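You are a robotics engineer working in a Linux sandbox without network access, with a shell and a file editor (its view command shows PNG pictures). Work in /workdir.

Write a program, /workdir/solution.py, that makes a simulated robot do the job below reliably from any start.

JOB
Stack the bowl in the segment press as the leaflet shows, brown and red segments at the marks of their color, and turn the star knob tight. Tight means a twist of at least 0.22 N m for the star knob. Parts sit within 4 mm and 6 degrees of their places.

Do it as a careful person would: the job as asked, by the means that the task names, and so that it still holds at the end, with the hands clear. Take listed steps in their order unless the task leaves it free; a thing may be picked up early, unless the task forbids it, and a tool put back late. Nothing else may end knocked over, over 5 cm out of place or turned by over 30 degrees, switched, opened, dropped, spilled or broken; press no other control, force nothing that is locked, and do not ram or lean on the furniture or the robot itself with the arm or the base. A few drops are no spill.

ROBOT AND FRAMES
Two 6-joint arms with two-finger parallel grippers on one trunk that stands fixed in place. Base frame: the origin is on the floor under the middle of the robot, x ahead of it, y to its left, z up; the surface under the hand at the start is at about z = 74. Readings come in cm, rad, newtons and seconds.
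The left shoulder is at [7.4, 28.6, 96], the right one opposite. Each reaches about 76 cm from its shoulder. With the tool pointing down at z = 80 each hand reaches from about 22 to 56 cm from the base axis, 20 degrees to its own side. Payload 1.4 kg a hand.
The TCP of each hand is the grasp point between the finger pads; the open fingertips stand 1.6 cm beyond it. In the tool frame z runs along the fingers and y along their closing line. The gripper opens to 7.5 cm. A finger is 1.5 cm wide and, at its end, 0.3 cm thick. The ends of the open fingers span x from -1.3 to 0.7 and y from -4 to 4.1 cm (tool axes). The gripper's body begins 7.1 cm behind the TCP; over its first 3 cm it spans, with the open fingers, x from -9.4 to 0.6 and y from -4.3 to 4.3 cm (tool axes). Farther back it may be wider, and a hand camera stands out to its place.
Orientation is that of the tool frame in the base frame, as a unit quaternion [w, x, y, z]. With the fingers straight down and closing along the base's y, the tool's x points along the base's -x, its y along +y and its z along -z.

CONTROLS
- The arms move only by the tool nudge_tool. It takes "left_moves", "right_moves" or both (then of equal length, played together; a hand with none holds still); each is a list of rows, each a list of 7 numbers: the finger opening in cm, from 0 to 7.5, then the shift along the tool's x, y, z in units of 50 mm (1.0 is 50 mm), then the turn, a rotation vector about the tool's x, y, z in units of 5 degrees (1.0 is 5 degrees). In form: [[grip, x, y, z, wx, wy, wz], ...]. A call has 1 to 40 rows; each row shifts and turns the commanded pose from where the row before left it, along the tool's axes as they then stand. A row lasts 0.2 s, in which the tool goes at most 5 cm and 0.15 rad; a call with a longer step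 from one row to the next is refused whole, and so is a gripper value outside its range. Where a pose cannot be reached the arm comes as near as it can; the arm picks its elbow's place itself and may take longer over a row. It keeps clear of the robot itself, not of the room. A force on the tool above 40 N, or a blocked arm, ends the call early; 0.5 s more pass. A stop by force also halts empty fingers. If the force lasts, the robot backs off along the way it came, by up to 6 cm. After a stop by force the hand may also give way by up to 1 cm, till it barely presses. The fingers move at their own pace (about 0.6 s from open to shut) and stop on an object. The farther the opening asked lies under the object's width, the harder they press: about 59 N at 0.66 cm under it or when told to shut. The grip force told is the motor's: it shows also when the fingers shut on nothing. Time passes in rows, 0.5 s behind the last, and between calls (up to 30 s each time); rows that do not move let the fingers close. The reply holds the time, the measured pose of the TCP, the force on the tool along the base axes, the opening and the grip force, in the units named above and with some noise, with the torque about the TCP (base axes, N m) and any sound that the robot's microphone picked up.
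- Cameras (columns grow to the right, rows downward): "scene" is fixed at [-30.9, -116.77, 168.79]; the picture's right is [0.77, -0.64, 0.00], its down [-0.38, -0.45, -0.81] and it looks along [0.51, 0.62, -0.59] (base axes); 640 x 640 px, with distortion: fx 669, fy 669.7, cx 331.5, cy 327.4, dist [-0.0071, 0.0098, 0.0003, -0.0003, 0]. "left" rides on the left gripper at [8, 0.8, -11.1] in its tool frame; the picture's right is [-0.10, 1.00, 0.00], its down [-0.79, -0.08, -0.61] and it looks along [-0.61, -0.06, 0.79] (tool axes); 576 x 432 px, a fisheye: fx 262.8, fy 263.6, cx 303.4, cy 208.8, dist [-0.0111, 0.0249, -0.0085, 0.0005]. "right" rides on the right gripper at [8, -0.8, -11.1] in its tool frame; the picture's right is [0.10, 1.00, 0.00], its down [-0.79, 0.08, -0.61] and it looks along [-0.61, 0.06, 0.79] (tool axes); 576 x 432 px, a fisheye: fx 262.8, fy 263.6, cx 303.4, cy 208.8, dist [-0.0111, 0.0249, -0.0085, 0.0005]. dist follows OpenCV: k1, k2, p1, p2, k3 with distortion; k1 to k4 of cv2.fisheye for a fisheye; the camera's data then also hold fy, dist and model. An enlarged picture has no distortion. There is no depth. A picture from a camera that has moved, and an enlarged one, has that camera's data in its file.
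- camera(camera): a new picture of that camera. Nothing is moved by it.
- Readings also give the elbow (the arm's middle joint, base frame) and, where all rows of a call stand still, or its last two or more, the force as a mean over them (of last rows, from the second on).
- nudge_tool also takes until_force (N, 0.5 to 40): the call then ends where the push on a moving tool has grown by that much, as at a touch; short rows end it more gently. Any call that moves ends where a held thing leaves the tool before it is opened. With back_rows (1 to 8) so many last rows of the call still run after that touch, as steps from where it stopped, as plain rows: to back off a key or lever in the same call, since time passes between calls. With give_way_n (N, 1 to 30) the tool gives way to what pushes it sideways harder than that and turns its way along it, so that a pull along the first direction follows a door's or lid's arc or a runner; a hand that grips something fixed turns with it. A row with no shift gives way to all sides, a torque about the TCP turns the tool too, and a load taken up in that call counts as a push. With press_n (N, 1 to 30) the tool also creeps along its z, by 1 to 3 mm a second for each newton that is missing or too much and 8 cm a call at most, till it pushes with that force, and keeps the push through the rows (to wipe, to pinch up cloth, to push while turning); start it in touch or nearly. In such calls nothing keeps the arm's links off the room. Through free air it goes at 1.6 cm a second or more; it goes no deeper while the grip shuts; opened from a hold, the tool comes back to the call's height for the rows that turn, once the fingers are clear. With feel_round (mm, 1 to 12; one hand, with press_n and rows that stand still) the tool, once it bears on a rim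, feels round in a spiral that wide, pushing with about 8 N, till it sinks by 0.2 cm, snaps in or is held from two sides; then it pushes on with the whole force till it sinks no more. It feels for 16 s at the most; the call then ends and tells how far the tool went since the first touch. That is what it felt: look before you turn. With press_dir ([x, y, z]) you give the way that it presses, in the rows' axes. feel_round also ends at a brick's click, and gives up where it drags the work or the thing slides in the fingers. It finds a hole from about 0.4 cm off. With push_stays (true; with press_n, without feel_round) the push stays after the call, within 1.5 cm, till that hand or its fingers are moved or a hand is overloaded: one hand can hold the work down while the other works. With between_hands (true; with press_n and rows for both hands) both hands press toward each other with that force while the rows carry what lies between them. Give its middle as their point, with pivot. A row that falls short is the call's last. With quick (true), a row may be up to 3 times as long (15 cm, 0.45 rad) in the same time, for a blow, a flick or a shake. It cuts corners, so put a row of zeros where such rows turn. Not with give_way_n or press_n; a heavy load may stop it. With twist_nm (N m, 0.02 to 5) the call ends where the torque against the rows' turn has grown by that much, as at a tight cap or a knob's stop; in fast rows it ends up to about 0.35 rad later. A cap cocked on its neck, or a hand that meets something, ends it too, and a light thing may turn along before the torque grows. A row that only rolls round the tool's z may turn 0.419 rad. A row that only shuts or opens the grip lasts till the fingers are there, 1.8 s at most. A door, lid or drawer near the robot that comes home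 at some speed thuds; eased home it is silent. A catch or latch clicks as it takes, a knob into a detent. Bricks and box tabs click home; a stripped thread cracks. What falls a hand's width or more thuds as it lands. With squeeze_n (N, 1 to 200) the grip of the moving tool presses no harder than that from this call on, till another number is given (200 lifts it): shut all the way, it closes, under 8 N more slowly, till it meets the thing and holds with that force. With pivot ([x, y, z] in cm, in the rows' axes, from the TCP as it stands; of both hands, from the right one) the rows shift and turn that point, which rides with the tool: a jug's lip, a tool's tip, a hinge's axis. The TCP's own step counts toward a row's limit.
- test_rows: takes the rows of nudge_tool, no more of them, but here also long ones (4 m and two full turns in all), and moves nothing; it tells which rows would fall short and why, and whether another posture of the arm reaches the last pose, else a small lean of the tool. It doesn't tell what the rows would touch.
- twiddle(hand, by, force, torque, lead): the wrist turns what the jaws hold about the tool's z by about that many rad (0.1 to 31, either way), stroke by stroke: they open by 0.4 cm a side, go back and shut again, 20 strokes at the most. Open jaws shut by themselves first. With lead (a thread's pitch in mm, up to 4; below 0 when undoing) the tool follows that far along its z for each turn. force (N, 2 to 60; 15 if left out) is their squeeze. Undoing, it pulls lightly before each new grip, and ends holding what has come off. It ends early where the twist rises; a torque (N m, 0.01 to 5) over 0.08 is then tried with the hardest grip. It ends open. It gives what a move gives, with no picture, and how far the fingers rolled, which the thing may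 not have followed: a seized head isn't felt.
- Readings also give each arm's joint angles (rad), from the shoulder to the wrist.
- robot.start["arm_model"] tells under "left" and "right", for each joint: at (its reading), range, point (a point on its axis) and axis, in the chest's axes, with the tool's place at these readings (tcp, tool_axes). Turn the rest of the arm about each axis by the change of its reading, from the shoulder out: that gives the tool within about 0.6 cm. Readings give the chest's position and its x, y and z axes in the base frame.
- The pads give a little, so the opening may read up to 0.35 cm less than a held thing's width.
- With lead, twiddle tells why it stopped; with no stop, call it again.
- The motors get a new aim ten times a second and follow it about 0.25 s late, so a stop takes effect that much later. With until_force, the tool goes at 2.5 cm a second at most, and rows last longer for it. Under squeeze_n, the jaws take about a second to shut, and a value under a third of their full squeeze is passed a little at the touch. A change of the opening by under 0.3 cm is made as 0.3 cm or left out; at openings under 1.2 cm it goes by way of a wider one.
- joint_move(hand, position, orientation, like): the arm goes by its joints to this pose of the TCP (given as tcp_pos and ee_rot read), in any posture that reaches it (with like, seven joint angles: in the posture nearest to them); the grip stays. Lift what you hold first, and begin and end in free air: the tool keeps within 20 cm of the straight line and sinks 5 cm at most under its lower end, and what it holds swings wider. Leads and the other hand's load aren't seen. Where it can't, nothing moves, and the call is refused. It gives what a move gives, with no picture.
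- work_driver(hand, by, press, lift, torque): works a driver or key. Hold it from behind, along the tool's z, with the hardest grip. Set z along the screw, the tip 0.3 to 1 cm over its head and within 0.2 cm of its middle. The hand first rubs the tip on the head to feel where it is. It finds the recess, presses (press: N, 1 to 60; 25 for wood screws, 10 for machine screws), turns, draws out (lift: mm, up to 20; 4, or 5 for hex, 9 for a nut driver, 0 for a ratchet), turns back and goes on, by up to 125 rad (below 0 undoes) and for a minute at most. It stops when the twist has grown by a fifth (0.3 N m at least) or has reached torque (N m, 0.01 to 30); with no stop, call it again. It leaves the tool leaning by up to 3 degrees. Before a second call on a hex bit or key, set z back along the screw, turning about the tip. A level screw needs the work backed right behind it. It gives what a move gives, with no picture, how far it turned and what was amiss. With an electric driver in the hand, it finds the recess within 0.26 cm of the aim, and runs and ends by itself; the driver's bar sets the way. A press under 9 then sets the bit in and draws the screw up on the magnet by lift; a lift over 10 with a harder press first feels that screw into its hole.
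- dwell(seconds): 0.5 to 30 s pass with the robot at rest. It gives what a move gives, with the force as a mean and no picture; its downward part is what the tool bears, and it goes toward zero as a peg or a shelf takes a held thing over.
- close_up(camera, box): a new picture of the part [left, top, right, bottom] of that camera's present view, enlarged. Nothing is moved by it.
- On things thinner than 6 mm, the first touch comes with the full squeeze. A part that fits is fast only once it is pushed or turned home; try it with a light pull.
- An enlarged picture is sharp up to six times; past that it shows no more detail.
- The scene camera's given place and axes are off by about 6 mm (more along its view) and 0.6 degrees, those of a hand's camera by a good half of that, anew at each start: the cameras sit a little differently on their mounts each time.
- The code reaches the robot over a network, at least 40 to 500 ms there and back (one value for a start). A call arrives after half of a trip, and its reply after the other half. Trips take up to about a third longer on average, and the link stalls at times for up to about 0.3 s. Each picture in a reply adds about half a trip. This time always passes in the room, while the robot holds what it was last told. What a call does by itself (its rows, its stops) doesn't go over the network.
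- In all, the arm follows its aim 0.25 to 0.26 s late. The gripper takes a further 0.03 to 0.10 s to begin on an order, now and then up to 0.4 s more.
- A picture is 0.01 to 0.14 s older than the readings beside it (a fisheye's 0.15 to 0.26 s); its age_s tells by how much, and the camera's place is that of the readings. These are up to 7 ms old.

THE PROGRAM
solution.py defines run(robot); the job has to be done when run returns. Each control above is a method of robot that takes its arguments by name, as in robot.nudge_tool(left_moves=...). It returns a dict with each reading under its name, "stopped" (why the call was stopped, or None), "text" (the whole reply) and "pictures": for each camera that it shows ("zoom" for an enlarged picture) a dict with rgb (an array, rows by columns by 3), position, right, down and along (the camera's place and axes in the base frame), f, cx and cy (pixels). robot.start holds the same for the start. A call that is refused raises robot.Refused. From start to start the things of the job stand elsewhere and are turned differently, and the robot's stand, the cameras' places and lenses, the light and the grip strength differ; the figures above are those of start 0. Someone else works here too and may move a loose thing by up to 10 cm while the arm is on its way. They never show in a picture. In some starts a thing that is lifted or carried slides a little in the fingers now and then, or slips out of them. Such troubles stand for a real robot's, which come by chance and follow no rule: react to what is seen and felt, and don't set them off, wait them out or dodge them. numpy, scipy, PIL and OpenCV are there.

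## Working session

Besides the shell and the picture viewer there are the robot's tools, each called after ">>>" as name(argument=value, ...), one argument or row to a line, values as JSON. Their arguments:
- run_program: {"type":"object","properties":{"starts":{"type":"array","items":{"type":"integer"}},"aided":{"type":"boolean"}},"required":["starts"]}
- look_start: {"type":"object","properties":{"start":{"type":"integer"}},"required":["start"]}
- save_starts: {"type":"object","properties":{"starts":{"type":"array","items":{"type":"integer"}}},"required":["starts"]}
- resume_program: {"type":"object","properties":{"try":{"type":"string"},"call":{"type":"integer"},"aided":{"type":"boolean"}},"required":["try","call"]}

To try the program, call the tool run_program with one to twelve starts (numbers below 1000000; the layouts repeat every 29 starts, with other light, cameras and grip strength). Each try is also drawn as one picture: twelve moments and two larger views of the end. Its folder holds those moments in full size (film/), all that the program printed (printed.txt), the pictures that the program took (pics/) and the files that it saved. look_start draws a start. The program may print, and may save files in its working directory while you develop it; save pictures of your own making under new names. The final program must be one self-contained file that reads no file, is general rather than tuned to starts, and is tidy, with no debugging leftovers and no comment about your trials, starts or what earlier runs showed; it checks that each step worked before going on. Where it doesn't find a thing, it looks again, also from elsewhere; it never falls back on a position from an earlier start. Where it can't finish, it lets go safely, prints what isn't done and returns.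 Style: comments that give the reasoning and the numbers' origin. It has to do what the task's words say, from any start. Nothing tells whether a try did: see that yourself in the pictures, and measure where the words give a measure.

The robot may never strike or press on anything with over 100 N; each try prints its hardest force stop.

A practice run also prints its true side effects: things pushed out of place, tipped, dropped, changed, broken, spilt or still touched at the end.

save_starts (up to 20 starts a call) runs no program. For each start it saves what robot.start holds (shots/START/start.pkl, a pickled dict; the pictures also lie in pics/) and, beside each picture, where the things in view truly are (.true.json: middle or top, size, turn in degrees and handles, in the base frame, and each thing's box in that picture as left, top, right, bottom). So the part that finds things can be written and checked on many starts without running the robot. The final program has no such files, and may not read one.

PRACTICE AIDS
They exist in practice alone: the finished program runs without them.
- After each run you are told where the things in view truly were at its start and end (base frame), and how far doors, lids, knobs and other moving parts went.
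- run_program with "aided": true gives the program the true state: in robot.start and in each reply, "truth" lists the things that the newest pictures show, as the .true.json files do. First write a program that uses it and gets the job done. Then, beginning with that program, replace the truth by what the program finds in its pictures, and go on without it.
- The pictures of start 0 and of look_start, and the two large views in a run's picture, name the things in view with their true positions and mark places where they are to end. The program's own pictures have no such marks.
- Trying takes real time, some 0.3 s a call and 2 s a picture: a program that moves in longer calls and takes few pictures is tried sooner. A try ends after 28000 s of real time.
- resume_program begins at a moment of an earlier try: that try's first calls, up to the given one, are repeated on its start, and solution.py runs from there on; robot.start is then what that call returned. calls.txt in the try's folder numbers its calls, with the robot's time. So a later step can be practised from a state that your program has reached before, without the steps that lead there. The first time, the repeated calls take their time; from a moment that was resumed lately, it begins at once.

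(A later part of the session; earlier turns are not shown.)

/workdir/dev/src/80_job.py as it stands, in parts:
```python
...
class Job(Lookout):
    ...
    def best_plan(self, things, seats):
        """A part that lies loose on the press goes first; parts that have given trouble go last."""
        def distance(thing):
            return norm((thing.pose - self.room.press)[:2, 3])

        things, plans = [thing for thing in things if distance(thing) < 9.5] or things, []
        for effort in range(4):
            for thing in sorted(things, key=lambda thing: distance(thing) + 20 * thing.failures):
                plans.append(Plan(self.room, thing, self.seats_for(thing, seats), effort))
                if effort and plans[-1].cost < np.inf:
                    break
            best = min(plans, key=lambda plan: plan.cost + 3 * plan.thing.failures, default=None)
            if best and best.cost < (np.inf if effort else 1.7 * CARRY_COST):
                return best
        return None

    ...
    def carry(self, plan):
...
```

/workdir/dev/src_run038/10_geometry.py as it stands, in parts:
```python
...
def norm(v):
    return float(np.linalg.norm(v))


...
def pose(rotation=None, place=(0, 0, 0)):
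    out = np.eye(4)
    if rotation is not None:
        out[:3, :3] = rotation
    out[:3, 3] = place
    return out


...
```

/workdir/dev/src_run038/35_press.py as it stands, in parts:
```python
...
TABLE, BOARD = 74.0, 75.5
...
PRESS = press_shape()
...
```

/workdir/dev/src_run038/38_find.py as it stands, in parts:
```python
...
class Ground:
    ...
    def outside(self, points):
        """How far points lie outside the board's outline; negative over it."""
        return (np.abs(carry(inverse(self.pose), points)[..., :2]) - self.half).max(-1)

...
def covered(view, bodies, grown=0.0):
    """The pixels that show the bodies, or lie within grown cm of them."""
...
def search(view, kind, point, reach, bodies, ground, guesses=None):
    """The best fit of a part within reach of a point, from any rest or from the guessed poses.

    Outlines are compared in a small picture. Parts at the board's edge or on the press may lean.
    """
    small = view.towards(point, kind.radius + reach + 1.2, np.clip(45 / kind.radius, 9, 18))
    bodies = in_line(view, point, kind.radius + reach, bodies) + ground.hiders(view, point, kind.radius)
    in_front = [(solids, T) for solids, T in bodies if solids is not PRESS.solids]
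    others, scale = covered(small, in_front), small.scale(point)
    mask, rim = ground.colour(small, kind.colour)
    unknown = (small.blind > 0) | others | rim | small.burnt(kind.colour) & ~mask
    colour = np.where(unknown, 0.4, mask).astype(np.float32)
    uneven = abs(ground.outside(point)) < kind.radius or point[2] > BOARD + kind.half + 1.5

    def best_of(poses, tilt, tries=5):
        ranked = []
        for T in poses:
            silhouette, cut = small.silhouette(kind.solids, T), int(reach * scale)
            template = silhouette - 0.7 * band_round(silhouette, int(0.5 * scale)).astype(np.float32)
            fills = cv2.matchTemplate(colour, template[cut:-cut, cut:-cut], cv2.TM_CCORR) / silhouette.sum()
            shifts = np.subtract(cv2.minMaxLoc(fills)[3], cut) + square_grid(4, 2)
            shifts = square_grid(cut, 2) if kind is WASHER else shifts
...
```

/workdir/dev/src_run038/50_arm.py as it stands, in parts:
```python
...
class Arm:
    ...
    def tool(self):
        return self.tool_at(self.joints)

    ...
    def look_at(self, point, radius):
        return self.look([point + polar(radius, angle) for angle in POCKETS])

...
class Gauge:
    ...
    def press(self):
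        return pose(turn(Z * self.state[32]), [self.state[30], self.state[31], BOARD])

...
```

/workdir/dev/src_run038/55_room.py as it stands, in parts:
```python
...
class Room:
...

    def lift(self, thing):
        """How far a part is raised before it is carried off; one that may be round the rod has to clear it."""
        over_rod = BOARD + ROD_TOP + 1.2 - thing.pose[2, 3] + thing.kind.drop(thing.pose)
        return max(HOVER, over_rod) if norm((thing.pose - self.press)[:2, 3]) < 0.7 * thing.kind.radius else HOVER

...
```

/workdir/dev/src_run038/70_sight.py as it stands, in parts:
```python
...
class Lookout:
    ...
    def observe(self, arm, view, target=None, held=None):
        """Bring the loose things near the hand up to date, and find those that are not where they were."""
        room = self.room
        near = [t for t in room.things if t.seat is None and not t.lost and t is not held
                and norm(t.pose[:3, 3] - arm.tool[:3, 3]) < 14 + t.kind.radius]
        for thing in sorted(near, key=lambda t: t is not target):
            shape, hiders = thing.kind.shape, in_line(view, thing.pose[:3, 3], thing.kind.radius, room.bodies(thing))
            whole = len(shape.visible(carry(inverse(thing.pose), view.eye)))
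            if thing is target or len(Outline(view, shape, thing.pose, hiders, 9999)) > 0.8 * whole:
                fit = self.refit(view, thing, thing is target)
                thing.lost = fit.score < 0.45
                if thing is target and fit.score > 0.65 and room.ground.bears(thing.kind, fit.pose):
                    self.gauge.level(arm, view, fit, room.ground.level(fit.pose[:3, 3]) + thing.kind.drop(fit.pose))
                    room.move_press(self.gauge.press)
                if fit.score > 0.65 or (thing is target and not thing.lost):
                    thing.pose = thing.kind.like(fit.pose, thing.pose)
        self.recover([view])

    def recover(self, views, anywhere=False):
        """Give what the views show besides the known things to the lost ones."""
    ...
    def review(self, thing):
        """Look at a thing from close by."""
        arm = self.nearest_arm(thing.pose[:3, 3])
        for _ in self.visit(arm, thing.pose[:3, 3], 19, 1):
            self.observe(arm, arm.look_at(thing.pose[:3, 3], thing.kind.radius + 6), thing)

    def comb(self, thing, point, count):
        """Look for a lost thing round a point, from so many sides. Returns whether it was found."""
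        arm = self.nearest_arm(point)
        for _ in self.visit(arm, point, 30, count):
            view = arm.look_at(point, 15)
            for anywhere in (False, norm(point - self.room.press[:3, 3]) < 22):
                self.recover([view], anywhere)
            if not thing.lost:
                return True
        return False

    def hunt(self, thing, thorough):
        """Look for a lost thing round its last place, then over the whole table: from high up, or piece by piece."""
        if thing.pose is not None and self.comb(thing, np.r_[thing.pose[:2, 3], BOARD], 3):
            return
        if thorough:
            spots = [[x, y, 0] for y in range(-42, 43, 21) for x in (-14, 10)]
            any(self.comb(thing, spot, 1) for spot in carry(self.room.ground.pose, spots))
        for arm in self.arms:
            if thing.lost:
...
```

```bash
cd /workdir/dev; cat hook.py opt_rod.py offline.py brief.sh
```

```text
import pickle, time, traceback, os, io, sys
np.set_printoptions(suppress=True,linewidth=200,precision=1)
LOG=[]; NZ=[0]; JOB=[None]; TRACE=open('trace.txt','w'); T0=time.process_time(); W0=time.time(); W=[W0]; CALLS=[0]; TRUTH=[None]
RESUME=globals().get('RESUME'); CAP=globals().get('CAP',4500)
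def now(): return max(a.reply['t'] for a in JOB[0].arms) if JOB[0] else 0
def say(*a): print(f'{now():6.1f} z{NZ[0]-1}',*[np.round(x,2) if isinstance(x,float) else x for x in a],file=TRACE,flush=True)
def save_log(): pickle.dump(LOG,open('log.pkl','wb'))
def state(a): return dict(side=a.side,aim=a.aim.copy(),read=a.read.copy(),errors=a.errors.copy(),opening=a.opening,grip=a.grip,force=a.force,torque=a.reply[a.side+'_torque'],mount=a.mount.copy(),t=a.reply['t'],grey=a.grey.copy(),tool=a.tool,learnt=a.learnt.copy())
def wrapm(cls,name):
    def deco(f):
        old=getattr(cls,name); setattr(cls,name,lambda self,*a,**k:f(old,self,*a,**k))
    return deco
MM=[10,10,10,57,57,57]
class Spy:
    def __init__(self,robot): self.robot=robot; self.start=robot.start; self.Refused=robot.Refused
    def __getattr__(self,name):
        f=getattr(self.robot,name)
        def call(**k):
            if CALLS[1:]==[]: CALLS.append(0); r=f(**k); CALLS[0]+=1; W[0]=time.time(); return r
            if time.time()-W[0]>CAP: raise Stuck('dev: wall time')
            CALLS[0]+=1; r=f(**k); t=r.get('text','')
            if 'truth' in r: TRUTH[0]=r['truth']
            extra=' '.join(l for l in t.split('\n') if not l.startswith(('left_','right_','chest','t:','left joints','right joints')))
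            if r.get('stopped') or name in('twiddle','work_driver') or 'feel_round' in k or any(w in t for w in('short','cannot','sound','thud','reach','click')): say('   !!',name,extra.replace('; the commanded pose is now the measured one','')[:500])
            return r
        return call
@wrapm(Arm,'play')
def _(old,self,rows,**o):
    before=state(self); out=old(self,rows,**o)
    LOG.append(dict(state(self),what='play',before=before,aims=np.array([r[0] for r in rows]),stopped=out,options=o,mode=MODE[0]))
    return out
MODE=[None]
@wrapm(Arm,'follow')
def _(old,self,path,*a,**k):
    MODE[0]=dict(free=k.get('free',True),goal=path[-1].copy(),start=self.joints,n=len(path)); out=old(self,path,*a,**k); MODE[0]=None; return out
@wrapm(Arm,'window')
def _(old,self,low,high):
    v=old(self,low,high); v.number=NZ[0]; NZ[0]+=1
    LOG.append(dict(state(self),what='view',zoom=v.number,pose=v.pose.copy(),low=low,high=high,truth=TRUTH[0],press=JOB[0] and JOB[0].room.press)); return v
def notefit(what,view,kind,fit,**k):
    if fit.pose is not None: LOG.append(dict(what='fit',tag=what,zoom=view.number,kind=kind,pose=inverse(view.pose)@fit.pose,match=fit.match,score=fit.score,count=fit.count,**k))
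@wrapm(Arm,'find_mount')
def _(old,self):
    m=self.mount.copy(); ok=old(self); say('mount',self.side,ok,gap(m,self.mount)*[10,10,10,1000,1000,1000]); return ok
@wrapm(Gauge,'update')
def _(old,self,arm,view,fit):
    e=gap(fit.pose,self.press); old(self,arm,view,fit); notefit('press',view,'press',fit)
    if fit.match<.55 or (JOB[0].room.ground is not None and norm(e[:3])>.6): say('   press',arm.side,fit.match,fit.count,e*MM)
@wrapm(Lookout,'see_press')
def _(old,self,*a):
    T=old(self,*a)
    if T is None: say('   PRESS NOT SEEN')
    return T
@wrapm(Lookout,'see_held')
def _(old,self,view,plan,doubt):
    g=plan.grip; fit=old(self,view,plan,doubt); notefit('held',view,plan.thing.kind.name,fit); loose=doubt==-1
    A,B=inverse(g),inverse(plan.grip); d=gap(A,B)*MM
    if loose or np.abs(d).max()>.8 or fit.match<.5: say('   held',fit.match,fit.count,d,'open',plan.arm.opening)
    return fit
@wrapm(Lookout,'refit')
def _(old,self,view,thing,careful):
    fit=old(self,view,thing,careful); notefit('rest',view,thing.kind.name,fit); d=gap(thing.pose,thing.kind.like(fit.pose,thing.pose))*MM
    if careful or fit.score<.6 or np.abs(d).max()>15: say('   refit','TARGET' if careful else '',thing.kind.name,thing.pose[:3,3],fit.score,d)
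    return fit
@wrapm(Lookout,'hunt')
def _(old,self,thing,*a):
    say('HUNT',thing.kind.name,None if thing.pose is None else thing.pose[:3,3],*a); old(self,thing,*a); say('  ->',thing.lost or thing.pose[:3,3])
def tilt_of(T): return round(float(np.degrees(np.arccos(min(1,abs(T[2,2]))))))
@wrapm(Lookout,'prepare')
def _(old,self):
    JOB[0]=self
    if RESUME: return load_state(self)
    old(self); say('press',self.room.press[:3,3],yaw_of(self.room.press)/DEG,'board',self.room.ground.pose[:2,3],self.room.ground.half)
    say('map',' '.join(f"{t.kind.name[0]}{t.kind.name.split()[-1][0]}"+('LOST' if t.lost else f"{t.pose[:2,3].round().astype(int)}t{tilt_of(t.pose)}") for t in self.room.things))
KINDS={k.name:k for k in STOCK}
def dump_state(job):
    room=job.room; seats=[s for step in job.steps for s in step]
    arms=[{k:(v if k!='reply' else {n:x for n,x in v.items() if n!='pictures'}) for k,v in a.__dict__.items() if k not in('robot','chain','errors','lens','load','other')} for a in job.arms]
    things=[dict(t.__dict__,kind=t.kind.name,at=[i for i,s in enumerate(seats) if s.thing is t]) for t in room.things]
    g=room.ground
    pickle.dump(dict(arms=arms,things=things,press=room.press,gauge=(job.gauge.state,job.gauge.covariance),ground=dict(pose=g.pose,half=g.half,corners=g.corners,field=g.field.corners,solids=g.solids.corners)),open(f'state_{CALLS[0]}.pkl','wb'))
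def load_state(job):
    d=pickle.loads(RESUME['state']) if isinstance(RESUME,dict) else RESUME; room=job.room; seats=[s for step in job.steps for s in step]
    for a,s in zip(job.arms,d['arms']): a.__dict__.update(s)
    job.gauge.state[:]=d['gauge'][0]; job.gauge.covariance=d['gauge'][1]; room.press=d['press']
    room.ground=g=Ground.__new__(Ground); g.__dict__.update(d['ground']); g.field=Solids(g.field); g.solids=Solids(g.solids)
    for s in d['things']:
        t=Thing(KINDS[s['kind']],None); t.__dict__.update({k:v for k,v in s.items() if k not in('kind','at')}); room.things.append(t)
        for i in s['at']: seats[i].thing=t
def lean(T): return round(float(np.degrees(np.arccos(min(1,-T[2,2])))))
def tell(p): return f'{p.arm.side} -> '+(f'seat {yaw_of(p.seat.pose)/DEG:.0f}' if p.seat else f'{p.target[:2,3]} t{tilt_of(p.target)}')+f' effort {p.effort} lean {lean(p.tool)}'
@wrapm(Job,'choose')
def _(old,self,seats):
    if max(t.failures for t in self.room.things)>4.5: raise Stuck('dev: too many failures')
    save_log(); dump_state(self); c=CALLS[0]; p=old(self,seats); t=p.thing
    say(f'PLAN [call {c}] {t.kind.name} {t.pose[:3,3]} t{tilt_of(t.pose)} lean {lean(t.pose@p.grip)} pinch {p.pinches.index(p.pinch)} {tell(p)} cost {p.cost:.0f} cpu {time.process_time()-T0:.0f} wall {time.time()-W0:.0f}'); return p
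@wrapm(Job,'replan')
def _(old,self,plan,aside):
    say('REPLAN',aside); ok=old(self,plan,aside); say('  ->',ok and tell(plan)); return ok
@wrapm(Job,'set_aside')
def _(old,self,plan): say('SET ASIDE'); old(self,plan)
@wrapm(Lookout,'review')
def _(old,self,t): say('REVIEW',t.kind.name); old(self,t)
@wrapm(Gauge,'level')
def _(old,self,arm,view,fit,h):
    z=fit.pose[2,3]; old(self,arm,view,fit,h)
    if abs(z-h)>.2: say('   level',arm.side,(z-h)*10,(fit.pose[2,3]-h)*10)
@wrapm(Job,'pick')
def _(old,self,plan):
    ok=old(self,plan)
    if not ok: say('PICK FAILED',plan.arm.opening)
    return ok
@wrapm(Job,'inspect')
def _(old,self,*a):
    try: return old(self,*a)
    except Slipped: say('SLIPPED',a[0].arm.opening,a[0].arm.tool[:3,3]); raise
@wrapm(Room,'route')
def _(old,self,arm,goal,*a):
    w=old(self,arm,goal,*a)
    if not w[1]: say('   NO ROUTE' if w[0] is None else '   narrow',arm.side,arm.tool[:3,3],arm.tool_at(goal)[:3,3])
    return w
_run=run
def run(robot):
    spy=Spy(robot)
    if RESUME: spy.start=pickle.loads(RESUME['start']); CALLS[0]=RESUME['call']
    pickle.dump({k:v for k,v in spy.start.items()},open('start.pkl','wb'))
    try: _run(spy)
    except Exception: say(traceback.format_exc()); print(traceback.format_exc()[-400:])
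    save_log(); say('END cpu',time.process_time()-T0,'wall',time.time()-W0)
CAP=1500
def leaflet(): return [[Seat(SPIDER, 3.3, angle=60 * DEG)],[Seat(DISC, 10.55)], [Seat(WASHER, 13.55)], [Seat(KNOB, 15.6)]]
"""job,L=world('13_9',call): a Job with the state saved at (or before) that call; getview(run,n) for its pictures"""
from show import *
globals().update(G)
class Fake:
    Refused=Exception
    def __init__(s,start): s.start=start
def say(*a): pass
G['say']=say; G['MM']=[10,10,10,57,57,57]; G['notefit']=lambda *a,**k:None
def states(run): return sorted(int(os.path.basename(p)[6:-4]) for p in glob.glob(rundir(run)+'/state_*.pkl'))
def world(run,call=10**9):
    c=max(s for s in states(run) if s<=call); d=pickle.load(open(f'{rundir(run)}/state_{c}.pkl','rb'))
    job=Job(Fake(pickle.load(open(rundir(run)+'/start.pkl','rb')))); room=job.room; seats=[s for step in job.steps for s in step]
    for a,s in zip(job.arms,d['arms']): a.__dict__.update(s)
    job.gauge.state[:]=d['gauge'][0]; job.gauge.covariance=d['gauge'][1]; room.press=d['press']
    room.ground=g=Ground.__new__(Ground); g.__dict__.update(d['ground']); g.field=Solids(g.field); g.solids=Solids(g.solids)
    for s in d['things']:
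        t=Thing(KINDS[s['kind']],None); t.__dict__.update({k:v for k,v in s.items() if k not in('kind','at')}); room.things.append(t)
        for i in s['at']:
            if len(seats)>i and seats[i].kind is t.kind: seats[i].thing=t
    return job
def tilt_of(T): return round(float(np.degrees(np.arccos(min(1,abs(T[2,2]))))))
def closeup(v,kind,T,label,r=None):
    s=v.towards(T[:3,3],r or 1.6*kind.radius,100/(r or 1.6*kind.radius)); im=overlay(s,[(kind.shape,T,(0,255,0))],1,.7); cv2.putText(im,label,(3,14),0,.45,(255,255,0),1); return im
#!/bin/bash
# brief.sh PREFIX: incidents per try
cd /workdir/runs
for d in $1_start*; do echo "== $d $(cat $d/printed.txt | head -3 | tr '\n' ' ') $(grep 'knob at' $d/trace.txt | tail -1 | cut -c8-) plans $(grep -c PLAN.\\[ $d/trace.txt) stalls $(grep -c stall $d/trace.txt)"
grep -E "HUNT|NOT SEEN|!!|ASIDE|SLIP|FAIL|Trace|Error|REVIEW|HOOK|NO ROUTE|REPLAN|pull" $d/trace.txt | grep -v "twist\|torque" | sed 's/nudge_tool//; s/  */ /g; s/^ *[0-9.]* //' | cut -c1-${2:-75} | tr '\n' '|'; echo; done
```

```bash
cd /workdir; cp solution.py dev/solution_run038.py; cat > solution.py <<'E'
def run(robot):
    for k,v in robot.start.items():
        if k.startswith('left') or k in('t','stopped'): print(k,v)
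    print(robot.start.get('text'))
    print(robot.dwell(seconds=0.5)['text'])
    robot.close_up(camera='left',box=[130,10,470,300])
E
```

```text
(no output)
```

>>> resume_program(
  try="038_start326",
  call=746,
  aided=true,
)

```text
start 326: the program ran to its end; ended at 1407 s after 2 calls; force stops 0; side effects: wj ring middle is still touched; picture: runs/039_start326/film.png
truly, at the start (base frame, cm): segment press middle [38.7, 30.0, 83.3], turned -90.0 degrees; maple segment middle [31.5, 45.0, 76.6], turned -95.0 degrees; walnut segment middle [31.5, 58.6, 76.6], turned -88.0 degrees; maple segment middle [31.5, 51.8, 76.6], turned -92.0 degrees; padauk segment middle [30.4, 74.1, 76.1], turned -58.0 degrees; maple segment middle [37.7, 45.0, 76.6], turned -89.0 degrees; walnut segment middle [37.7, 58.6, 76.6], turned -93.0 degrees; maple segment middle [37.7, 51.8, 76.6], turned -86.0 degrees; padauk segment middle [38.1, 72.1, 76.6], turned -36.0 degrees; maple segment middle [43.9, 45.0, 76.6], turned -94.0 degrees; walnut segment middle [44.8, 58.1, 76.6], turned 5.0 degrees; maple segment middle [42.1, 51.2, 76.6], turned -102.0 degrees; padauk segment middle [43.1, 75.1, 75.2], turned -151.0 degrees; centering spider middle [62.0, 63.7, 79.0], turned 152.0 degrees; large walnut ring middle [37.3, 10.0, 76.4], turned -90.0 degrees; middle maple ring middle [45.0, -5.5, 76.4], turned -90.0 degrees
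truly, at the end (base frame, cm): segment press middle [38.7, 30.0, 83.3], turned -90.0 degrees; maple segment middle [42.0, 24.2, 79.1], turned -150.0 degrees; walnut segment middle [38.8, 23.3, 79.1], turned 180.0 degrees; maple segment middle [42.0, 35.7, 79.1], turned -30.0 degrees; padauk segment middle [33.0, 26.7, 79.1], turned 120.0 degrees; maple segment middle [35.4, 35.7, 79.1], turned 30.0 degrees; walnut segment middle [44.5, 33.3, 79.1], turned -60.0 degrees; maple segment middle [45.4, 29.9, 79.1], turned -90.0 degrees; padauk segment middle [38.7, 36.6, 79.1], turned 0.0 degrees; maple segment middle [32.1, 30.0, 79.1], turned 90.0 degrees; walnut segment middle [33.0, 33.3, 79.1], turned 60.0 degrees; maple segment middle [35.4, 24.2, 79.1], turned 150.0 degrees; padauk segment middle [44.5, 26.7, 79.1], turned -120.0 degrees; centering spider middle [38.7, 28.8, 82.1], turned -90.0 degrees; large walnut ring middle [38.8, 29.9, 81.1], turned 30.0 degrees; middle maple ring middle [38.7, 29.8, 83.0], turned -120.0 degrees
stopped None
t 1404.3
left_tcp_pos [38.45, 34.97, 83.85]
left_ee_rot [0.074, 0.004, 0.997, 0.004]
left_force [0.0, 1.2, 7.6]
left_torque [-0.33, 0.24, -0.09]
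left_opening 2.37
left_gripper_force 54.3
left_joint angles [-0.14, 0.372, 0.0, 1.95, 0.672, 1.557, -0.147]
left_elbow [17.51, 31.59, 120.61]
1.62 times; it has an f, cx and cy of its own
t: 1405.9
left_tcp_pos: [38.45, 34.96, 83.83]
left_ee_rot: [0.074, 0.004, 0.997, 0.004]
left_force: [0.4, 1.1, 7.3]
left_mean force: [-0.18, 0.98, 7.2]
left_torque: [-0.31, 0.22, -0.09]
left_opening: 2.37
left_gripper_force: 54.0
left_joint angles: [-0.14, 0.372, 0.0, 1.951, 0.67, 1.557, -0.147]
left_elbow: [17.51, 31.59, 120.61]
right_tcp_pos: [21.92, -50.8, 103.45]
right_ee_rot: [0.098, 0.469, 0.877, -0.036]
right_force: [-0.2, -1.2, -0.3]
right_mean force: [1.06, -0.88, 0.27]
right_torque: [-0.03, -0.11, -0.06]
right_opening: 0.0
right_gripper_force: 42.0
right_joint angles: [-0.939, -0.042, 0.0, 1.634, 1.342, 1.552, 0.045]
right_elbow: [6.5, -30.71, 122.41]
chest position: [-0.02, -0.0, 96.01]
chest axes: [[1.0, 0.0, 0.0001], [0.0, 1.0, 0.0], [-0.0001, 0.0, 1.0]]
```

>>> resume_program(
  try="038_start326",
  call=747,
  aided=true,
)

```text
start 326: the program ran to its end; ended at 1408 s after 2 calls; force stops 0; side effects: wj ring large is still touched; picture: runs/040_start326/film.png
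truly, at the start (base frame, cm): segment press middle [38.7, 30.0, 83.3], turned -90.0 degrees; maple segment middle [31.5, 45.0, 76.6], turned -95.0 degrees; walnut segment middle [31.5, 58.6, 76.6], turned -88.0 degrees; maple segment middle [31.5, 51.8, 76.6], turned -92.0 degrees; padauk segment middle [30.4, 74.1, 76.1], turned -58.0 degrees; maple segment middle [37.7, 45.0, 76.6], turned -89.0 degrees; walnut segment middle [37.7, 58.6, 76.6], turned -93.0 degrees; maple segment middle [37.7, 51.8, 76.6], turned -86.0 degrees; padauk segment middle [38.1, 72.1, 76.6], turned -36.0 degrees; maple segment middle [43.9, 45.0, 76.6], turned -94.0 degrees; walnut segment middle [44.8, 58.1, 76.6], turned 5.0 degrees; maple segment middle [42.1, 51.2, 76.6], turned -102.0 degrees; padauk segment middle [43.1, 75.1, 75.2], turned -151.0 degrees; centering spider middle [62.0, 63.7, 79.0], turned 152.0 degrees; large walnut ring middle [37.3, 10.0, 76.4], turned -90.0 degrees; middle maple ring middle [45.0, -5.5, 76.4], turned -90.0 degrees
truly, at the end (base frame, cm): segment press middle [38.7, 30.0, 83.3], turned -90.0 degrees; maple segment middle [42.0, 24.2, 79.1], turned -150.0 degrees; walnut segment middle [38.8, 23.3, 79.1], turned 180.0 degrees; padauk segment middle [33.0, 26.7, 79.1], turned 120.0 degrees; maple segment middle [35.4, 35.7, 79.1], turned 30.0 degrees; walnut segment middle [44.5, 33.3, 79.1], turned -60.0 degrees; padauk segment middle [38.7, 36.6, 79.1], turned 0.0 degrees; maple segment middle [32.1, 30.0, 79.1], turned 90.0 degrees; walnut segment middle [33.0, 33.3, 79.1], turned 60.0 degrees; maple segment middle [35.4, 24.2, 79.1], turned 150.0 degrees; padauk segment middle [44.5, 26.7, 79.1], turned -120.0 degrees; centering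 spider middle [38.8, 28.9, 82.1], turned -90.0 degrees; large walnut ring middle [38.8, 29.9, 81.1], turned 30.0 degrees; middle maple ring middle [38.9, 30.0, 83.0], turned -131.0 degrees; small padauk ring middle [68.0, -11.0, 76.2], turned 122.0 degrees; walnut bowl foot middle [60.4, 26.4, 77.0], turned -37.0 degrees
stopped None
t 1405.7
left_tcp_pos [38.54, 35.0, 83.57]
left_ee_rot [0.074, 0.002, 0.997, 0.004]
left_force [-2.5, -0.6, 5.6]
left_mean force [-1.58, -0.13, 5.96]
left_torque [0.07, 0.06, -0.06]
left_opening 3.67
left_gripper_force 0.1
left_joint angles [-0.14, 0.38, 0.0, 1.95, 0.663, 1.557, -0.143]
left_elbow [17.7, 31.61, 120.51]
left joints allow a turn about the tool's z of [1.92, -2.269]
t: 1405.7
left_tcp_pos: [38.54, 35.0, 83.57]
left_ee_rot: [0.074, 0.002, 0.997, 0.004]
left_force: [-2.5, -0.6, 5.6]
left_mean force: [-1.58, -0.13, 5.96]
left_torque: [0.07, 0.06, -0.06]
left_opening: 3.67
left_gripper_force: 0.1
left_joint angles: [-0.14, 0.38, 0.0, 1.95, 0.663, 1.557, -0.143]
left_elbow: [17.7, 31.61, 120.51]
right_tcp_pos: [21.91, -50.8, 103.48]
right_ee_rot: [0.098, 0.469, 0.877, -0.036]
right_force: [0.8, -1.6, 0.1]
right_mean force: [1.0, -1.09, 0.2]
right_torque: [0.0, -0.09, -0.04]
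right_opening: 0.0
right_gripper_force: 41.4
right_joint angles: [-0.939, -0.042, 0.0, 1.634, 1.342, 1.552, 0.045]
right_elbow: [6.5, -30.71, 122.41]
left joints allow a turn about the tool's z of: [1.92, -2.269]
chest position: [-0.02, -0.0, 96.01]
chest axes: [[1.0, 0.0, 0.0001], [0.0, 1.0, 0.0001], [-0.0001, -0.0001, 1.0]]
t: 1407.1
left_tcp_pos: [38.54, 35.0, 83.57]
left_ee_rot: [0.074, 0.002, 0.997, 0.004]
left_force: [-2.2, -0.1, 6.0]
left_mean force: [-2.75, -0.16, 5.84]
left_torque: [0.09, 0.05, -0.08]
left_opening: 3.67
left_gripper_force: 0.0
left_joint angles: [-0.14, 0.38, 0.0, 1.95, 0.663, 1.557, -0.143]
left_elbow: [17.7, 31.61, 120.51]
right_tcp_pos: [21.9, -50.8, 103.49]
right_ee_rot: [0.098, 0.469, 0.877, -0.036]
right_force: [-0.2, -1.2, -0.3]
right_mean force: [1.05, -0.87, 0.27]
right_torque: [-0.03, -0.11, -0.06]
right_opening: 0.0
right_gripper_force: 42.0
right_joint angles: [-0.939, -0.042, 0.0, 1.634, 1.342, 1.552, 0.045]
right_elbow: [6.5, -30.71, 122.41]
chest position: [-0.02, -0.01, 96.01]
chest axes: [[1.0, 0.0, 0.0001], [0.0, 1.0, 0.0001], [-0.0001, -0.0001, 1.0]]
```

```bash
cd /workdir; cp dev/solution_run038.py solution.py; ls runs | tail -3
```

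```text
038_start331
039_start326
040_start326
```

```bash
cd /workdir; md5sum solution.py
cd runs; grep -h "LEFT.*ring" 02[5-9]_*/trace.txt 03[0-7]_*/trace.txt | sed 's/[][]/ /g' | awk '{print $4,$6,$7,$8,$9,$10,$11,$12}' | python3 -c "
import sys,numpy as np
R=[l.split() for l in sys.stdin]
for k in ('walnut','maple','padauk'):
    A=np.array([[float(x) for x in r[1:]] for r in R if r[0]==k]); print(k,len(A),'xy',np.percentile(np.hypot(A[:,0],A[:,1]),[50,90,100]).round(1),'yaw',np.percentile(abs(A[:,5]),[50,90,97,100]).round(1),'match',np.percentile(A[:,6],[0,5,25,50]))
"; grep -h "LEFT.*spider" 02[5-9]_*/trace.txt 03[0-7]_*/trace.txt | sed 's/[][]/ /g' | awk '{printf "%s/%s ", $10,$11}'; echo; cat ../dev/t_release.py | head -30
```

```text
11f5f6862d2cc8d731a40660918fa508  solution.py
walnut 58 xy [1.  1.4 1.8] yaw [0.3 0.7 1.1 1.3] match [0.76   0.78   0.8025 0.82  ]
maple 58 xy [0.8 1.4 1.9] yaw [0.2 0.6 0.8 0.9] match [0.79   0.83   0.8525 0.87  ]
padauk 58 xy [1.1 1.7 2.2] yaw [0.4 0.8 1.  1.1] match [0.78   0.7885 0.8325 0.86  ]
0.5/0.86 -0./0.68 -0.4/0.87 -1./0.38 -1.9/0.24 -1./0.23 0.1/0.23 0.2/0.69 -0.1/0.86 -0.2/0.81 -2./0.2 -0.9/0.14 0.4/0.13 0.4/0.11 0.1/0.88 0.1/0.89 -0.1/0.83 -0.2/0.88 0.2/0.66 -0.4/0.83 -0.1/0.83 -0.2/0.86 -0.5/0.88 0./0.65 -0.1/0.82 -0.1/0.86 0.1/0.76 -0.7/0.86 0.1/0.68 -0.1/0.84 0.2/0.71 0.1/0.75 -1.9/0.62 -0./0.74 -0.1/0.79 0.4/0.85 0.2/0.6 -0.5/0.83 0.3/0.75 0.4/0.87 -0.1/0.58 -0.1/0.84 0.1/0.62 0.5/0.84 0.2/0.9 0.1/0.77 -0.4/0.87 -0.1/0.84 -0.5/0.87 0.8/0.67 -0.1/0.86 -0.2/0.92 -0.1/0.85 -0.4/0.66 0.1/0.76 0.6/0.76 -0.4/0.75 -0.1/0.82 -0./0.84 0.1/0.75 -0./0.73 -0.4/0.84 0.2/0.83 0.4/0.8 -0.4/0.79 0.5/0.7 0.2/0.88 0./0.88 0.2/0.88 -0.2/0.82 -0.1/0.83 0./0.74 0.5/0.63 -0./0.84 0.2/0.86 -0.7/0.73 
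import sys,glob; from offline import *
np.set_printoptions(suppress=True,linewidth=200,precision=1)
for run in sys.argv[1:]:
    L=[l for l in runlog(run) if l['what']=='play']
    for i,l in enumerate(L[:-1]):
        b=l['before']
        if len(l['aims'])==1 and b['grip']==l['grip'] and l['opening']>b['opening']+.3 and i and L[i-1]['grip']==0 and L[i-1]['opening']>.5:
            n=L[i+1]; lag=(b['aim']-b['read'])*1000
            print(f"{l['t']:6.0f}",l['side'][0],'lag',lag.round(),'pitch %4.0f'%lag[1:4].sum(),'F',b['force'],'->',l['force'],'moved',((l['read']-b['read'])*1000).round(),'next',((n['aims'][-1]-n['read'])*1000).round())
```

```bash
cd /workdir/dev; python3 - <<'E'
import re
p='src/38_find.py'; s=open(p).read()
old='''    in_front = [(solids, T) for solids, T in bodies if solids is not PRESS.solids]
    others, scale = covered(small, in_front), small.scale(point)
'''
new='''    aloft = point[2] > BOARD + kind.half + 1.5  # then it lies on something, which hides none of it
    in_front = [(solids, T) for solids, T in bodies if solids is not PRESS.solids
                and not (aloft and carry(T, solids.points)[:, 2].max() < point[2] - kind.half + 0.6)]
    others, scale = covered(small, in_front), small.scale(point)
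'''
assert old in s; s=s.replace(old,new)
old='''    uneven = abs(ground.outside(point)) < kind.radius or point[2] > BOARD + kind.half + 1.5
'''
new='''    uneven = aloft or abs(ground.outside(point)) < kind.radius
'''
assert old in s; s=s.replace(old,new); open(p,'w').write(s)
p='src/70_sight.py'; s=open(p).read()
old='''            view = arm.look_at(point, 15)
            for anywhere in (False, norm(point - self.room.press[:3, 3]) < 22):
                self.recover([view], anywhere)
            if not thing.lost:
                return True
        return False

    def hunt(self, thing, thorough):
        """Look for a lost thing round its last place, then over the whole table: from high up, or piece by piece."""
        if thing.pose is not None and self.comb(thing, np.r_[thing.pose[:2, 3], BOARD], 3):
            return
'''
new='''            view = arm.look_at(point, 15)
            for anywhere in (False, norm(point - self.room.press[:3, 3]) < 22):
                self.recover([view], anywhere)
            if not thing.lost:
                return True
        return False

    def hunt(self, thing, thorough):
        """Look for a lost thing at and round its last place, then over the table: from high up, or piece by piece."""
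        if thing.pose is not None:
            if norm((thing.pose - self.room.press)[:2, 3]) < 9.5:  # among like colours, it forms no blob of its own
                self.review(thing, 0.6)
            if not thing.lost or self.comb(thing, np.r_[thing.pose[:2, 3], BOARD], 3):
                return
'''
assert old in s; s=s.replace(old,new); open(p,'w').write(s)
E
cat src/30_view* | sed -n 60,259p
```

```text
        return np.where((hues == number("walnut")) & (self.smooth[..., 0] > 250), number("padauk"), hues)

    def mask(self, colour):
        return self.hues == list(HUES).index(colour)

    def burnt(self, colour):
        """The pixels that may have a colour but are too bright to show it: maple, if the board is nearly white."""
        return (self.smooth[..., 1] > 243) & (colour == "maple" and self.grey[1] > 190)

    def edge_map(self, sector, width):
        """From 0 to 1, whether an edge with one of eight directions passes within about width pixels."""
        if (sector, width) not in self.maps:
            nx, ny = float(np.cos(sector * np.pi / 8)), float(np.sin(sector * np.pi / 8))
            dx, dy = self.slopes
            power = np.maximum(np.square(dx * nx + dy * ny).sum(-1) - 2 * np.square(dy * nx - dx * ny).sum(-1), 0)
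            strength = np.where(self.blind > 0, 0.3, power / (power + 0.03 ** 2)).astype(np.float32)
            self.maps[sector, width] = cv2.blur(cv2.dilate(strength, np.ones((width, width))), (width, width))
        return self.maps[sector, width]

    def towards(self, point, radius, scale):
        """The view of a camera in the same place that looks straight at a point, at scale pixels per cm."""
        size, distance = int(2 * radius * scale) + 1, norm(point - self.eye)
        camera = pose(turn_onto(self.pose[:3, 2], unit(point - self.eye)) @ self.pose[:3, :3], self.eye)
        part = View(np.zeros((size, size, 3)), scale * distance, [size // 2] * 2, camera, self.grey)
        pixels = self.project(self.eye + 10 * part.rays(np.stack(np.mgrid[:size, :size][::-1], -1)))
        shrink = self.scale(point) / scale
        source = cv2.GaussianBlur(self.rgb, (0, 0), 0.4 * shrink) if shrink > 1.5 else self.rgb
        part.rgb = cv2.remap(source, pixels.astype(np.float32), None, cv2.INTER_LINEAR, None, cv2.BORDER_REPLICATE)
        part.blind = (~self.shows(pixels, 1)).astype(np.uint8)
        return part

    @property
    def eye(self):
        return self.pose[:3, 3]

    def project(self, points):
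        local = (np.asarray(points, float) - self.eye) @ self.pose[:3, :3]
        return self.centre + self.f * local[..., :2] / np.maximum(local[..., 2:], 0.5)

    def rays(self, pixels):
        flat = (np.asarray(pixels, float) - self.centre) / self.f
        return unit(np.concatenate([flat, np.ones_like(flat[..., :1])], -1)) @ self.pose[:3, :3].T

    def on_level(self, pixels, z):
        rays = self.rays(pixels)
        return self.eye + rays * ((z - self.eye[2]) / rays[..., 2:])

    def scale(self, point):
        """Pixels per cm at a point."""
        return self.f / max((point - self.eye) @ self.pose[:3, 2], 0.5)

    def shows(self, pixels, border=3):
        inside = ((pixels > border) & (pixels < self.size - 1 - border)).all(-1)
        index = np.clip(pixels, 0, self.size - 1).astype(int)
        return inside & (self.blind[index[..., 1], index[..., 0]] == 0)

    def silhouette(self, solids, T, first=None):
        """A mask of the solids, or of the first so many of them."""
        mask = np.zeros((self.size, self.size), np.uint8)
        for corners in solids.corners[:first]:
            pixels = np.clip(self.project(carry(T, corners)), -4000, 4000)
            cv2.fillConvexPoly(mask, cv2.convexHull(np.round(pixels * 4).astype(np.int32)), 1, shift=2)
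        return mask

    def contrast(self, pixels, normals):
        """How strong an edge with that normal is at those pixels; crossing edges count against it."""
        where = pixels.astype(np.float32)
        dx, dy = (cv2.remap(s, where, None, cv2.INTER_LINEAR) for s in self.slopes)
        nx, ny = normals[..., :1].astype(np.float32), normals[..., 1:].astype(np.float32)
        across, along = dx * nx + dy * ny, dy * nx - dx * ny
        return np.sqrt(np.maximum((across ** 2).sum(-1) - 2 * (along ** 2).sum(-1), 0))


class Outline:
    """The edge points of a posed shape that a view shows, with their normals in the picture."""

    def __init__(self, view, shape, T, hiders=(), most=700):
        index = shape.visible(carry(inverse(T), view.eye))
        keep = view.shows(view.project(carry(T, shape.points[index])))
        for solids, where in hiders:
            back = inverse(where)
            keep &= ~solids.hides(carry(back @ T, shape.points[index]), carry(back, view.eye), 0.03)
        stride = int(keep.sum()) // most + 1
        self.index = index[keep][::stride]
        self.points = carry(T, shape.points[self.index])
        self.pixels = view.project(self.points)
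        along = shape.along[self.index] @ T[:3, :3].T
        self.normals = unit(view.project(self.points + 0.01 * along) - self.pixels)[:, ::-1] * [1, -1]
        # The points of an edge that runs along the line of sight crowd together, so they count for less.
        self.weights = np.linalg.norm(np.cross(along, unit(self.points - view.eye)), axis=1) + 0.01
        self.view, self.origin = view, T[:3, 3]

    def __len__(self):
        return len(self.index)

    def jacobian(self):
        """How far each point moves along its normal for a step of the shape (see nudged)."""
        view = self.view
        local = (self.points - view.eye) @ view.pose[:3, :3]
        outward = -(self.normals * local[:, :2]).sum(1) / local[:, 2]
        push = (view.f / local[:, 2:] * np.c_[self.normals, outward]) @ view.pose[:3, :3].T
        return np.c_[push, np.cross(self.points - self.origin, push)]

    def edges(self, reach):
        """The picture's edges on each normal: their offsets in pixels, and weights from 0 to 1."""
        offsets = np.arange(-reach - 1, reach + 2)
        pixels = self.pixels[:, None] + offsets[None, :, None] * self.normals[:, None]
        along = 2.0 * (self.normals[:, ::-1] * [1, -1])[:, None]
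        strength = sum(self.view.contrast(pixels + k * along, self.normals[:, None]) for k in (-1, 0, 1)) / 3
        before, here, after = strength[:, :-2], strength[:, 1:-1], strength[:, 2:]
        peak = (here > before) & (here >= after) & self.view.shows(pixels[:, 1:-1])
        fine = 0.5 * (before - after) / np.minimum(before - 2 * here + after, -1e-6)
        # After the blur, a step of 10 % in tone rises by 0.025 a pixel; grain stays under half of that.
        return offsets[1:-1] + np.clip(fine, -0.5, 0.5), peak * here ** 2 / (here ** 2 + 0.02 ** 2) * (here > 0.006)


class Fit:
    """A pose found in a picture. match is the share of the visible edge points that lie on an edge."""

    def __init__(self, T, match=0.0, count=0, information=None):
        self.pose, self.match, self.count, self.information = T, match, count, information
        self.score = 0.0


def fit_edges(view, shape, guess, spread, reach=8, hiders=(), prior=None):
    """Pull a shape's edges onto the picture's, first softly from reach pixels away, then sharply.

    spread (six values, as a step) tells how far the pose may be from prior, which is guess unless given.
    """
    T, prior = guess, guess if prior is None else prior
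    stiffness = np.diag(1 / np.square(spread)) if np.ndim(spread) == 1 else np.linalg.inv(spread)
    widths = np.geomspace(max(reach / 2, 1.2), 0.9, 3 if reach < 8 else 4)
    for width in widths:
        outline = Outline(view, shape, T, hiders)
        if len(outline) < 12:
            return Fit(guess)
        offsets, weights = outline.edges(int(2.5 * width) + 2)
        J, step, pull = outline.jacobian(), np.zeros(6), gap(T, prior)
        # Neighbouring points share their errors, so all of them count as 40 independent ones at the most.
        share = min(1.0, 40 / len(outline)) / width ** 2
        for _ in range(8):
            near = weights * np.exp(-0.5 * ((offsets - (J @ step)[:, None]) / width) ** 2)
            total = near.sum(1)
            target = (near * offsets).sum(1) / np.maximum(total, 1e-9)
            trust = share * outline.weights * total / (total + 0.25)
            information = J.T @ (trust[:, None] * J)
            step = np.linalg.solve(information + stiffness, J.T @ (trust * target) + stiffness @ pull)
        T = nudged(T, step)
    hits = (weights * (np.abs(offsets - (J @ step)[:, None]) < 1.6)).max(1)
    # One long edge fits almost anywhere, so the direction that fits worst counts as well.
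    ways = np.round(np.arctan2(*outline.normals.T) / (np.pi / 4)) % 4
    shares = [outline.weights * (ways == way) / outline.weights.sum() for way in range(4)]
    worst = min(hits @ share / share.sum() for share in shares if share.sum() > 0.1)
    return Fit(T, float(0.6 * hits @ sum(shares) + 0.4 * worst), len(outline), information)


def edge_scores(outline, shifts, width):
    """The share of an outline that lies on the picture's edges, for each shift in pixels (of all or each point)."""
    sectors = np.round(np.arctan2(outline.normals[:, 1], outline.normals[:, 0]) / (np.pi / 8)).astype(int) % 8
    pixels = (outline.pixels[:, None] + shifts).astype(np.float32)
    scores = np.zeros(pixels.shape[1])
    for sector in np.unique(sectors):
        where = pixels[sectors == sector]
        scores += cv2.remap(outline.view.edge_map(sector, width), where, None, cv2.INTER_NEAREST).sum(0)
    return scores / max(len(outline), 1)


def square_grid(reach, step):
    line = step * np.arange(-(reach // step), reach // step + 1)
    return np.stack(np.meshgrid(line, line), -1).reshape(-1, 2)


def swung(view, T, pixels):
    """T moved across the line of sight by so many pixels."""
    centre = view.project(T[:3, 3])
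    return pose(T[:3, :3], view.eye + view.rays(centre + pixels) * norm(T[:3, 3] - view.eye))


def slide_onto_edges(view, shape, guess, reach, hiders=(), tries=3):
    """Poses within reach cm across the line of sight at which the shape's edges fit best."""
    pixel_reach = reach * view.scale(guess[:3, 3])
    step = max(2, int(pixel_reach / 25))
    shifts = square_grid(pixel_reach, step)
    scores = edge_scores(Outline(view, shape, guess, hiders, most=220), shifts, step // 2 * 2 + 3)
    found = []
    for _ in range(tries):
        best = shifts[scores.argmax()]
        scores[np.linalg.norm(shifts - best, axis=1) < max(8, pixel_reach / 6)] = -1
        found.append(swung(view, guess, best))
    return found


def sweep(view, shape, poses, steps, hiders=(), tries=3):
    """Each pose shifted by the step that lays its edges best on the picture's; the best few of these."""
    ranked = []
    for T in poses:
        outline = Outline(view, shape, T, hiders, 260)
        scores = edge_scores(outline, view.project(outline.points[:, None] + steps) - outline.pixels[:, None], 5)
        ranked.append((scores.max(), shift(steps[scores.argmax()]) @ T))
    return [T for _, T in sorted(ranked, key=lambda entry: -entry[0])[:tries]]
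```

```bash
cd /workdir/dev; python3 - <<'E'
p='src/70_sight.py'; s=open(p).read()
old='''            if norm((thing.pose - self.room.press)[:2, 3]) < 9.5:  # among like colours, it forms no blob of its own
                self.review(thing, 0.6)
'''
new='''            if self.room.on_press(thing):  # among like colours, it forms no blob of its own
                self.review(thing)
'''
assert old in s; s=s.replace(old,new)
old='''        near = [t for t in room.things if t.seat is None and not t.lost and t is not held
                and norm(t.pose[:3, 3] - arm.tool[:3, 3]) < 14 + t.kind.radius]
        for thing in sorted(near, key=lambda t: t is not target):
'''
new='''        near = [t for t in room.things if t.seat is None and not t.lost and t not in (target, held)
                and norm(t.pose[:3, 3] - arm.tool[:3, 3]) < 14 + t.kind.radius]
        for thing in [target] * (target is not None) + near:
'''
assert old in s; s=s.replace(old,new)
old='''                thing.lost = fit.score < 0.45
'''
new='''                thing.lost = fit.score < (0.6 if thing.lost else 0.45)
'''
assert old in s; s=s.replace(old,new)
open(p,'w').write(s)
p='src/55_room.py'; s=open(p).read()
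old='''    def lift(self, thing):
'''
new='''    def on_press(self, thing):
        return norm((thing.pose - self.press)[:2, 3]) < 9.5

    def lift(self, thing):
'''
assert old in s; s=s.replace(old,new); open(p,'w').write(s)
p='src/80_job.py'; s=open(p).read()
old='''        things, plans = [thing for thing in things if distance(thing) < 9.5] or things, []
'''
new='''        things, plans = list(filter(self.room.on_press, things)) or things, []
'''
assert old in s; s=s.replace(old,new); open(p,'w').write(s)
E
cat show.py | head -40; cat src/35_press* | sed -n 40,94p
```

```text
"""python3 show.py RUN cols size [raw] [crop=x0,y0,x1,y1] z1 z2 .. -> /tmp/a.png with the logged fits drawn"""
import sys; sys.path.insert(0,'/workdir/dev')
from tools import *
G={}; loadsrc(G)
KINDS={k.name:k for k in G['STOCK']}
def getview(run,n,L=None,z=None):
    L=L or runlog(run); z=z or zoompaths(run); l=[l for l in L if l['what']=='view' and l['zoom']==n][0]
    d=loadpic(z[n]); v=G['View'](d['rgb'],d['f'],[d['cx'],d['cy']],l['pose'],l['grey']); v.log=l; v.number=n
    v.blind=cv2.dilate(v.silhouette(G['hand'](l['opening'],l['side']),l['tool'],9),np.ones((7,7)))
    return v
def overlay(v,items,k=2,g=.7):
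    im=cv2.resize(gamma(v.rgb,g),None,fx=k,fy=k,interpolation=cv2.INTER_CUBIC)
    for shape,T,col in items:
        idx=shape.visible(G['carry'](G['inverse'](T),v.eye))
        for p in v.project(G['carry'](T,shape.points[idx])):
            cv2.circle(im,tuple(np.clip(((p+.5)*k-.5)*4,-1e5,1e5).round().astype(int).tolist()),2*k,col,-1,cv2.LINE_AA,2)
    return im
def sheet(ims,cols,size,out='/tmp/a.png'):
    ims=[cv2.resize(i,(size,int(size*i.shape[0]/i.shape[1])),interpolation=cv2.INTER_AREA) for i in ims]
    h=max(i.shape[0] for i in ims); ims=[np.pad(i,((0,h-i.shape[0]),(0,0),(0,0))) for i in ims]
    ims+=[np.zeros_like(ims[0])]*(-len(ims)%cols)
    Image.fromarray(np.vstack([np.hstack(ims[i:i+cols]) for i in range(0,len(ims),cols)])).save(out)
if __name__=='__main__':
    run,cols,size=sys.argv[1],int(sys.argv[2]),int(sys.argv[3]); L=runlog(run); z=zoompaths(run); ims=[]; raw=False; crop=None
    for a in sys.argv[4:]:
        if a in('raw','fit'): raw=a=='raw'; continue
        if a.startswith('crop='): crop=[int(x) for x in a[5:].split(',')] if a[5:] else None; continue
        n=int(a); v=getview(run,n,L,z)
        items=[] if raw else [((G['PRESS'] if f['kind']=='press' else KINDS[f['kind']].shape),v.pose@f['pose'],{'press':(0,255,255),'held':(255,0,255)}.get(f['tag'],(0,255,0))) for f in L if f['what']=='fit' and f['zoom']==n and f['pose'] is not None]
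        k=2 if not crop else 3
        im=overlay(v,items,k)
        if crop: im=np.ascontiguousarray(im[crop[1]*k:crop[3]*k,crop[0]*k:crop[2]*k])
        cv2.putText(im,a,(8,40),0,1.3,(255,255,0),3); ims.append(im)
    sheet(ims,cols,size)
        shown = view.shows(pixels) & ~seen
        smooth = cv2.GaussianBlur(view.rgb, (0, 0), 2.0)
        picture[shown] = cv2.remap(smooth, pixels, None, cv2.INTER_LINEAR)[shown]
        seen |= shown
    return picture, seen


def guess_press(views, near, reach):
    """The pose within reach of near at which a drawing of the press from above fits best, and how well."""
    cell, half = 0.5, 23
    cells = 2 * (int(reach / cell) + half) + 1
    corner = np.asarray(near[:2]) - cell * (cells // 2)
    picture, seen = from_above(views, BOARD + FLOOR, corner, (cells, cells), cell)
    if seen.sum() < 500:
        return 0.0, None
    picture[~seen] = np.median(picture[seen], axis=0)

    def features(rgb):
        red = np.maximum(rgb[..., 0] - rgb[..., 1], 0)
        return cv2.GaussianBlur(np.dstack([rgb[..., 1], 2 * red]), (0, 0), 1.0)

    picture, best = features(picture), (0.0, None)
    for yaw in np.arange(0, 120, 5) * DEG:
        drawing = np.full((2 * half + 1, 2 * half + 1, 3), 90, np.float32)
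        patches = [(0, regular(9.2), (200, 200, 200))]
        patches += [(angle, mark, (75, 60, 55) if number % 2 else (200, 60, 50))
                    for number, angle in enumerate(POCKETS[::2]) for mark in (FLOOR_MARK, FENCE_MARK)]
        for angle, polygon, colour in patches:
            pixels = (np.array(polygon) @ turn(Z * (yaw + angle))[:2, :2].T / cell + half)[:, ::-1]
            cv2.fillConvexPoly(drawing, np.round(16 * pixels).astype(np.int32), colour, shift=4)
        scores = cv2.matchTemplate(picture, features(drawing), cv2.TM_CCOEFF_NORMED)
        row, column = np.unravel_index(scores.argmax(), scores.shape)
        if scores[row, column] > best[0]:
            place = corner + cell * (np.array([row, column]) + half)
            best = float(scores[row, column]), pose(turn(Z * yaw), [*place, BOARD])
    return best


def find_press(view, near, reach):
    """Fit the empty press to a view that shows all of it. The marks repeat every 120 degrees; the base does not."""
    score, guess = guess_press([view], near, reach)
    if score < 0.3:
        return Fit(None)
    loose = [3, 3, 3, 0.1, 0.1, 0.1]
    rough = fit_edges(view, PRESS, guess, loose, 24).pose
    fits = [fit_edges(view, PRESS, rough @ spin(Z * third * 120 * DEG), loose, 8) for third in range(3)]
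    return max(fits, key=lambda fit: fit.match)


def follow_press(view, stack, T, reach):
    """Fit the press with the parts in it, if it has been shoved from T by up to reach and turned by 24 degrees."""
    turned = [T @ spin(Z * yaw * DEG) for yaw in range(-24, 25, 4)]
    starts = sweep(view, stack, turned, square_grid(reach, 0.4) @ [X, Y])
    fits = [fit_edges(view, stack, start, [1, 1, 0.6, 0.015, 0.015, 0.08], 12) for start in starts]
    return max(fits, key=lambda fit: fit.match)
```

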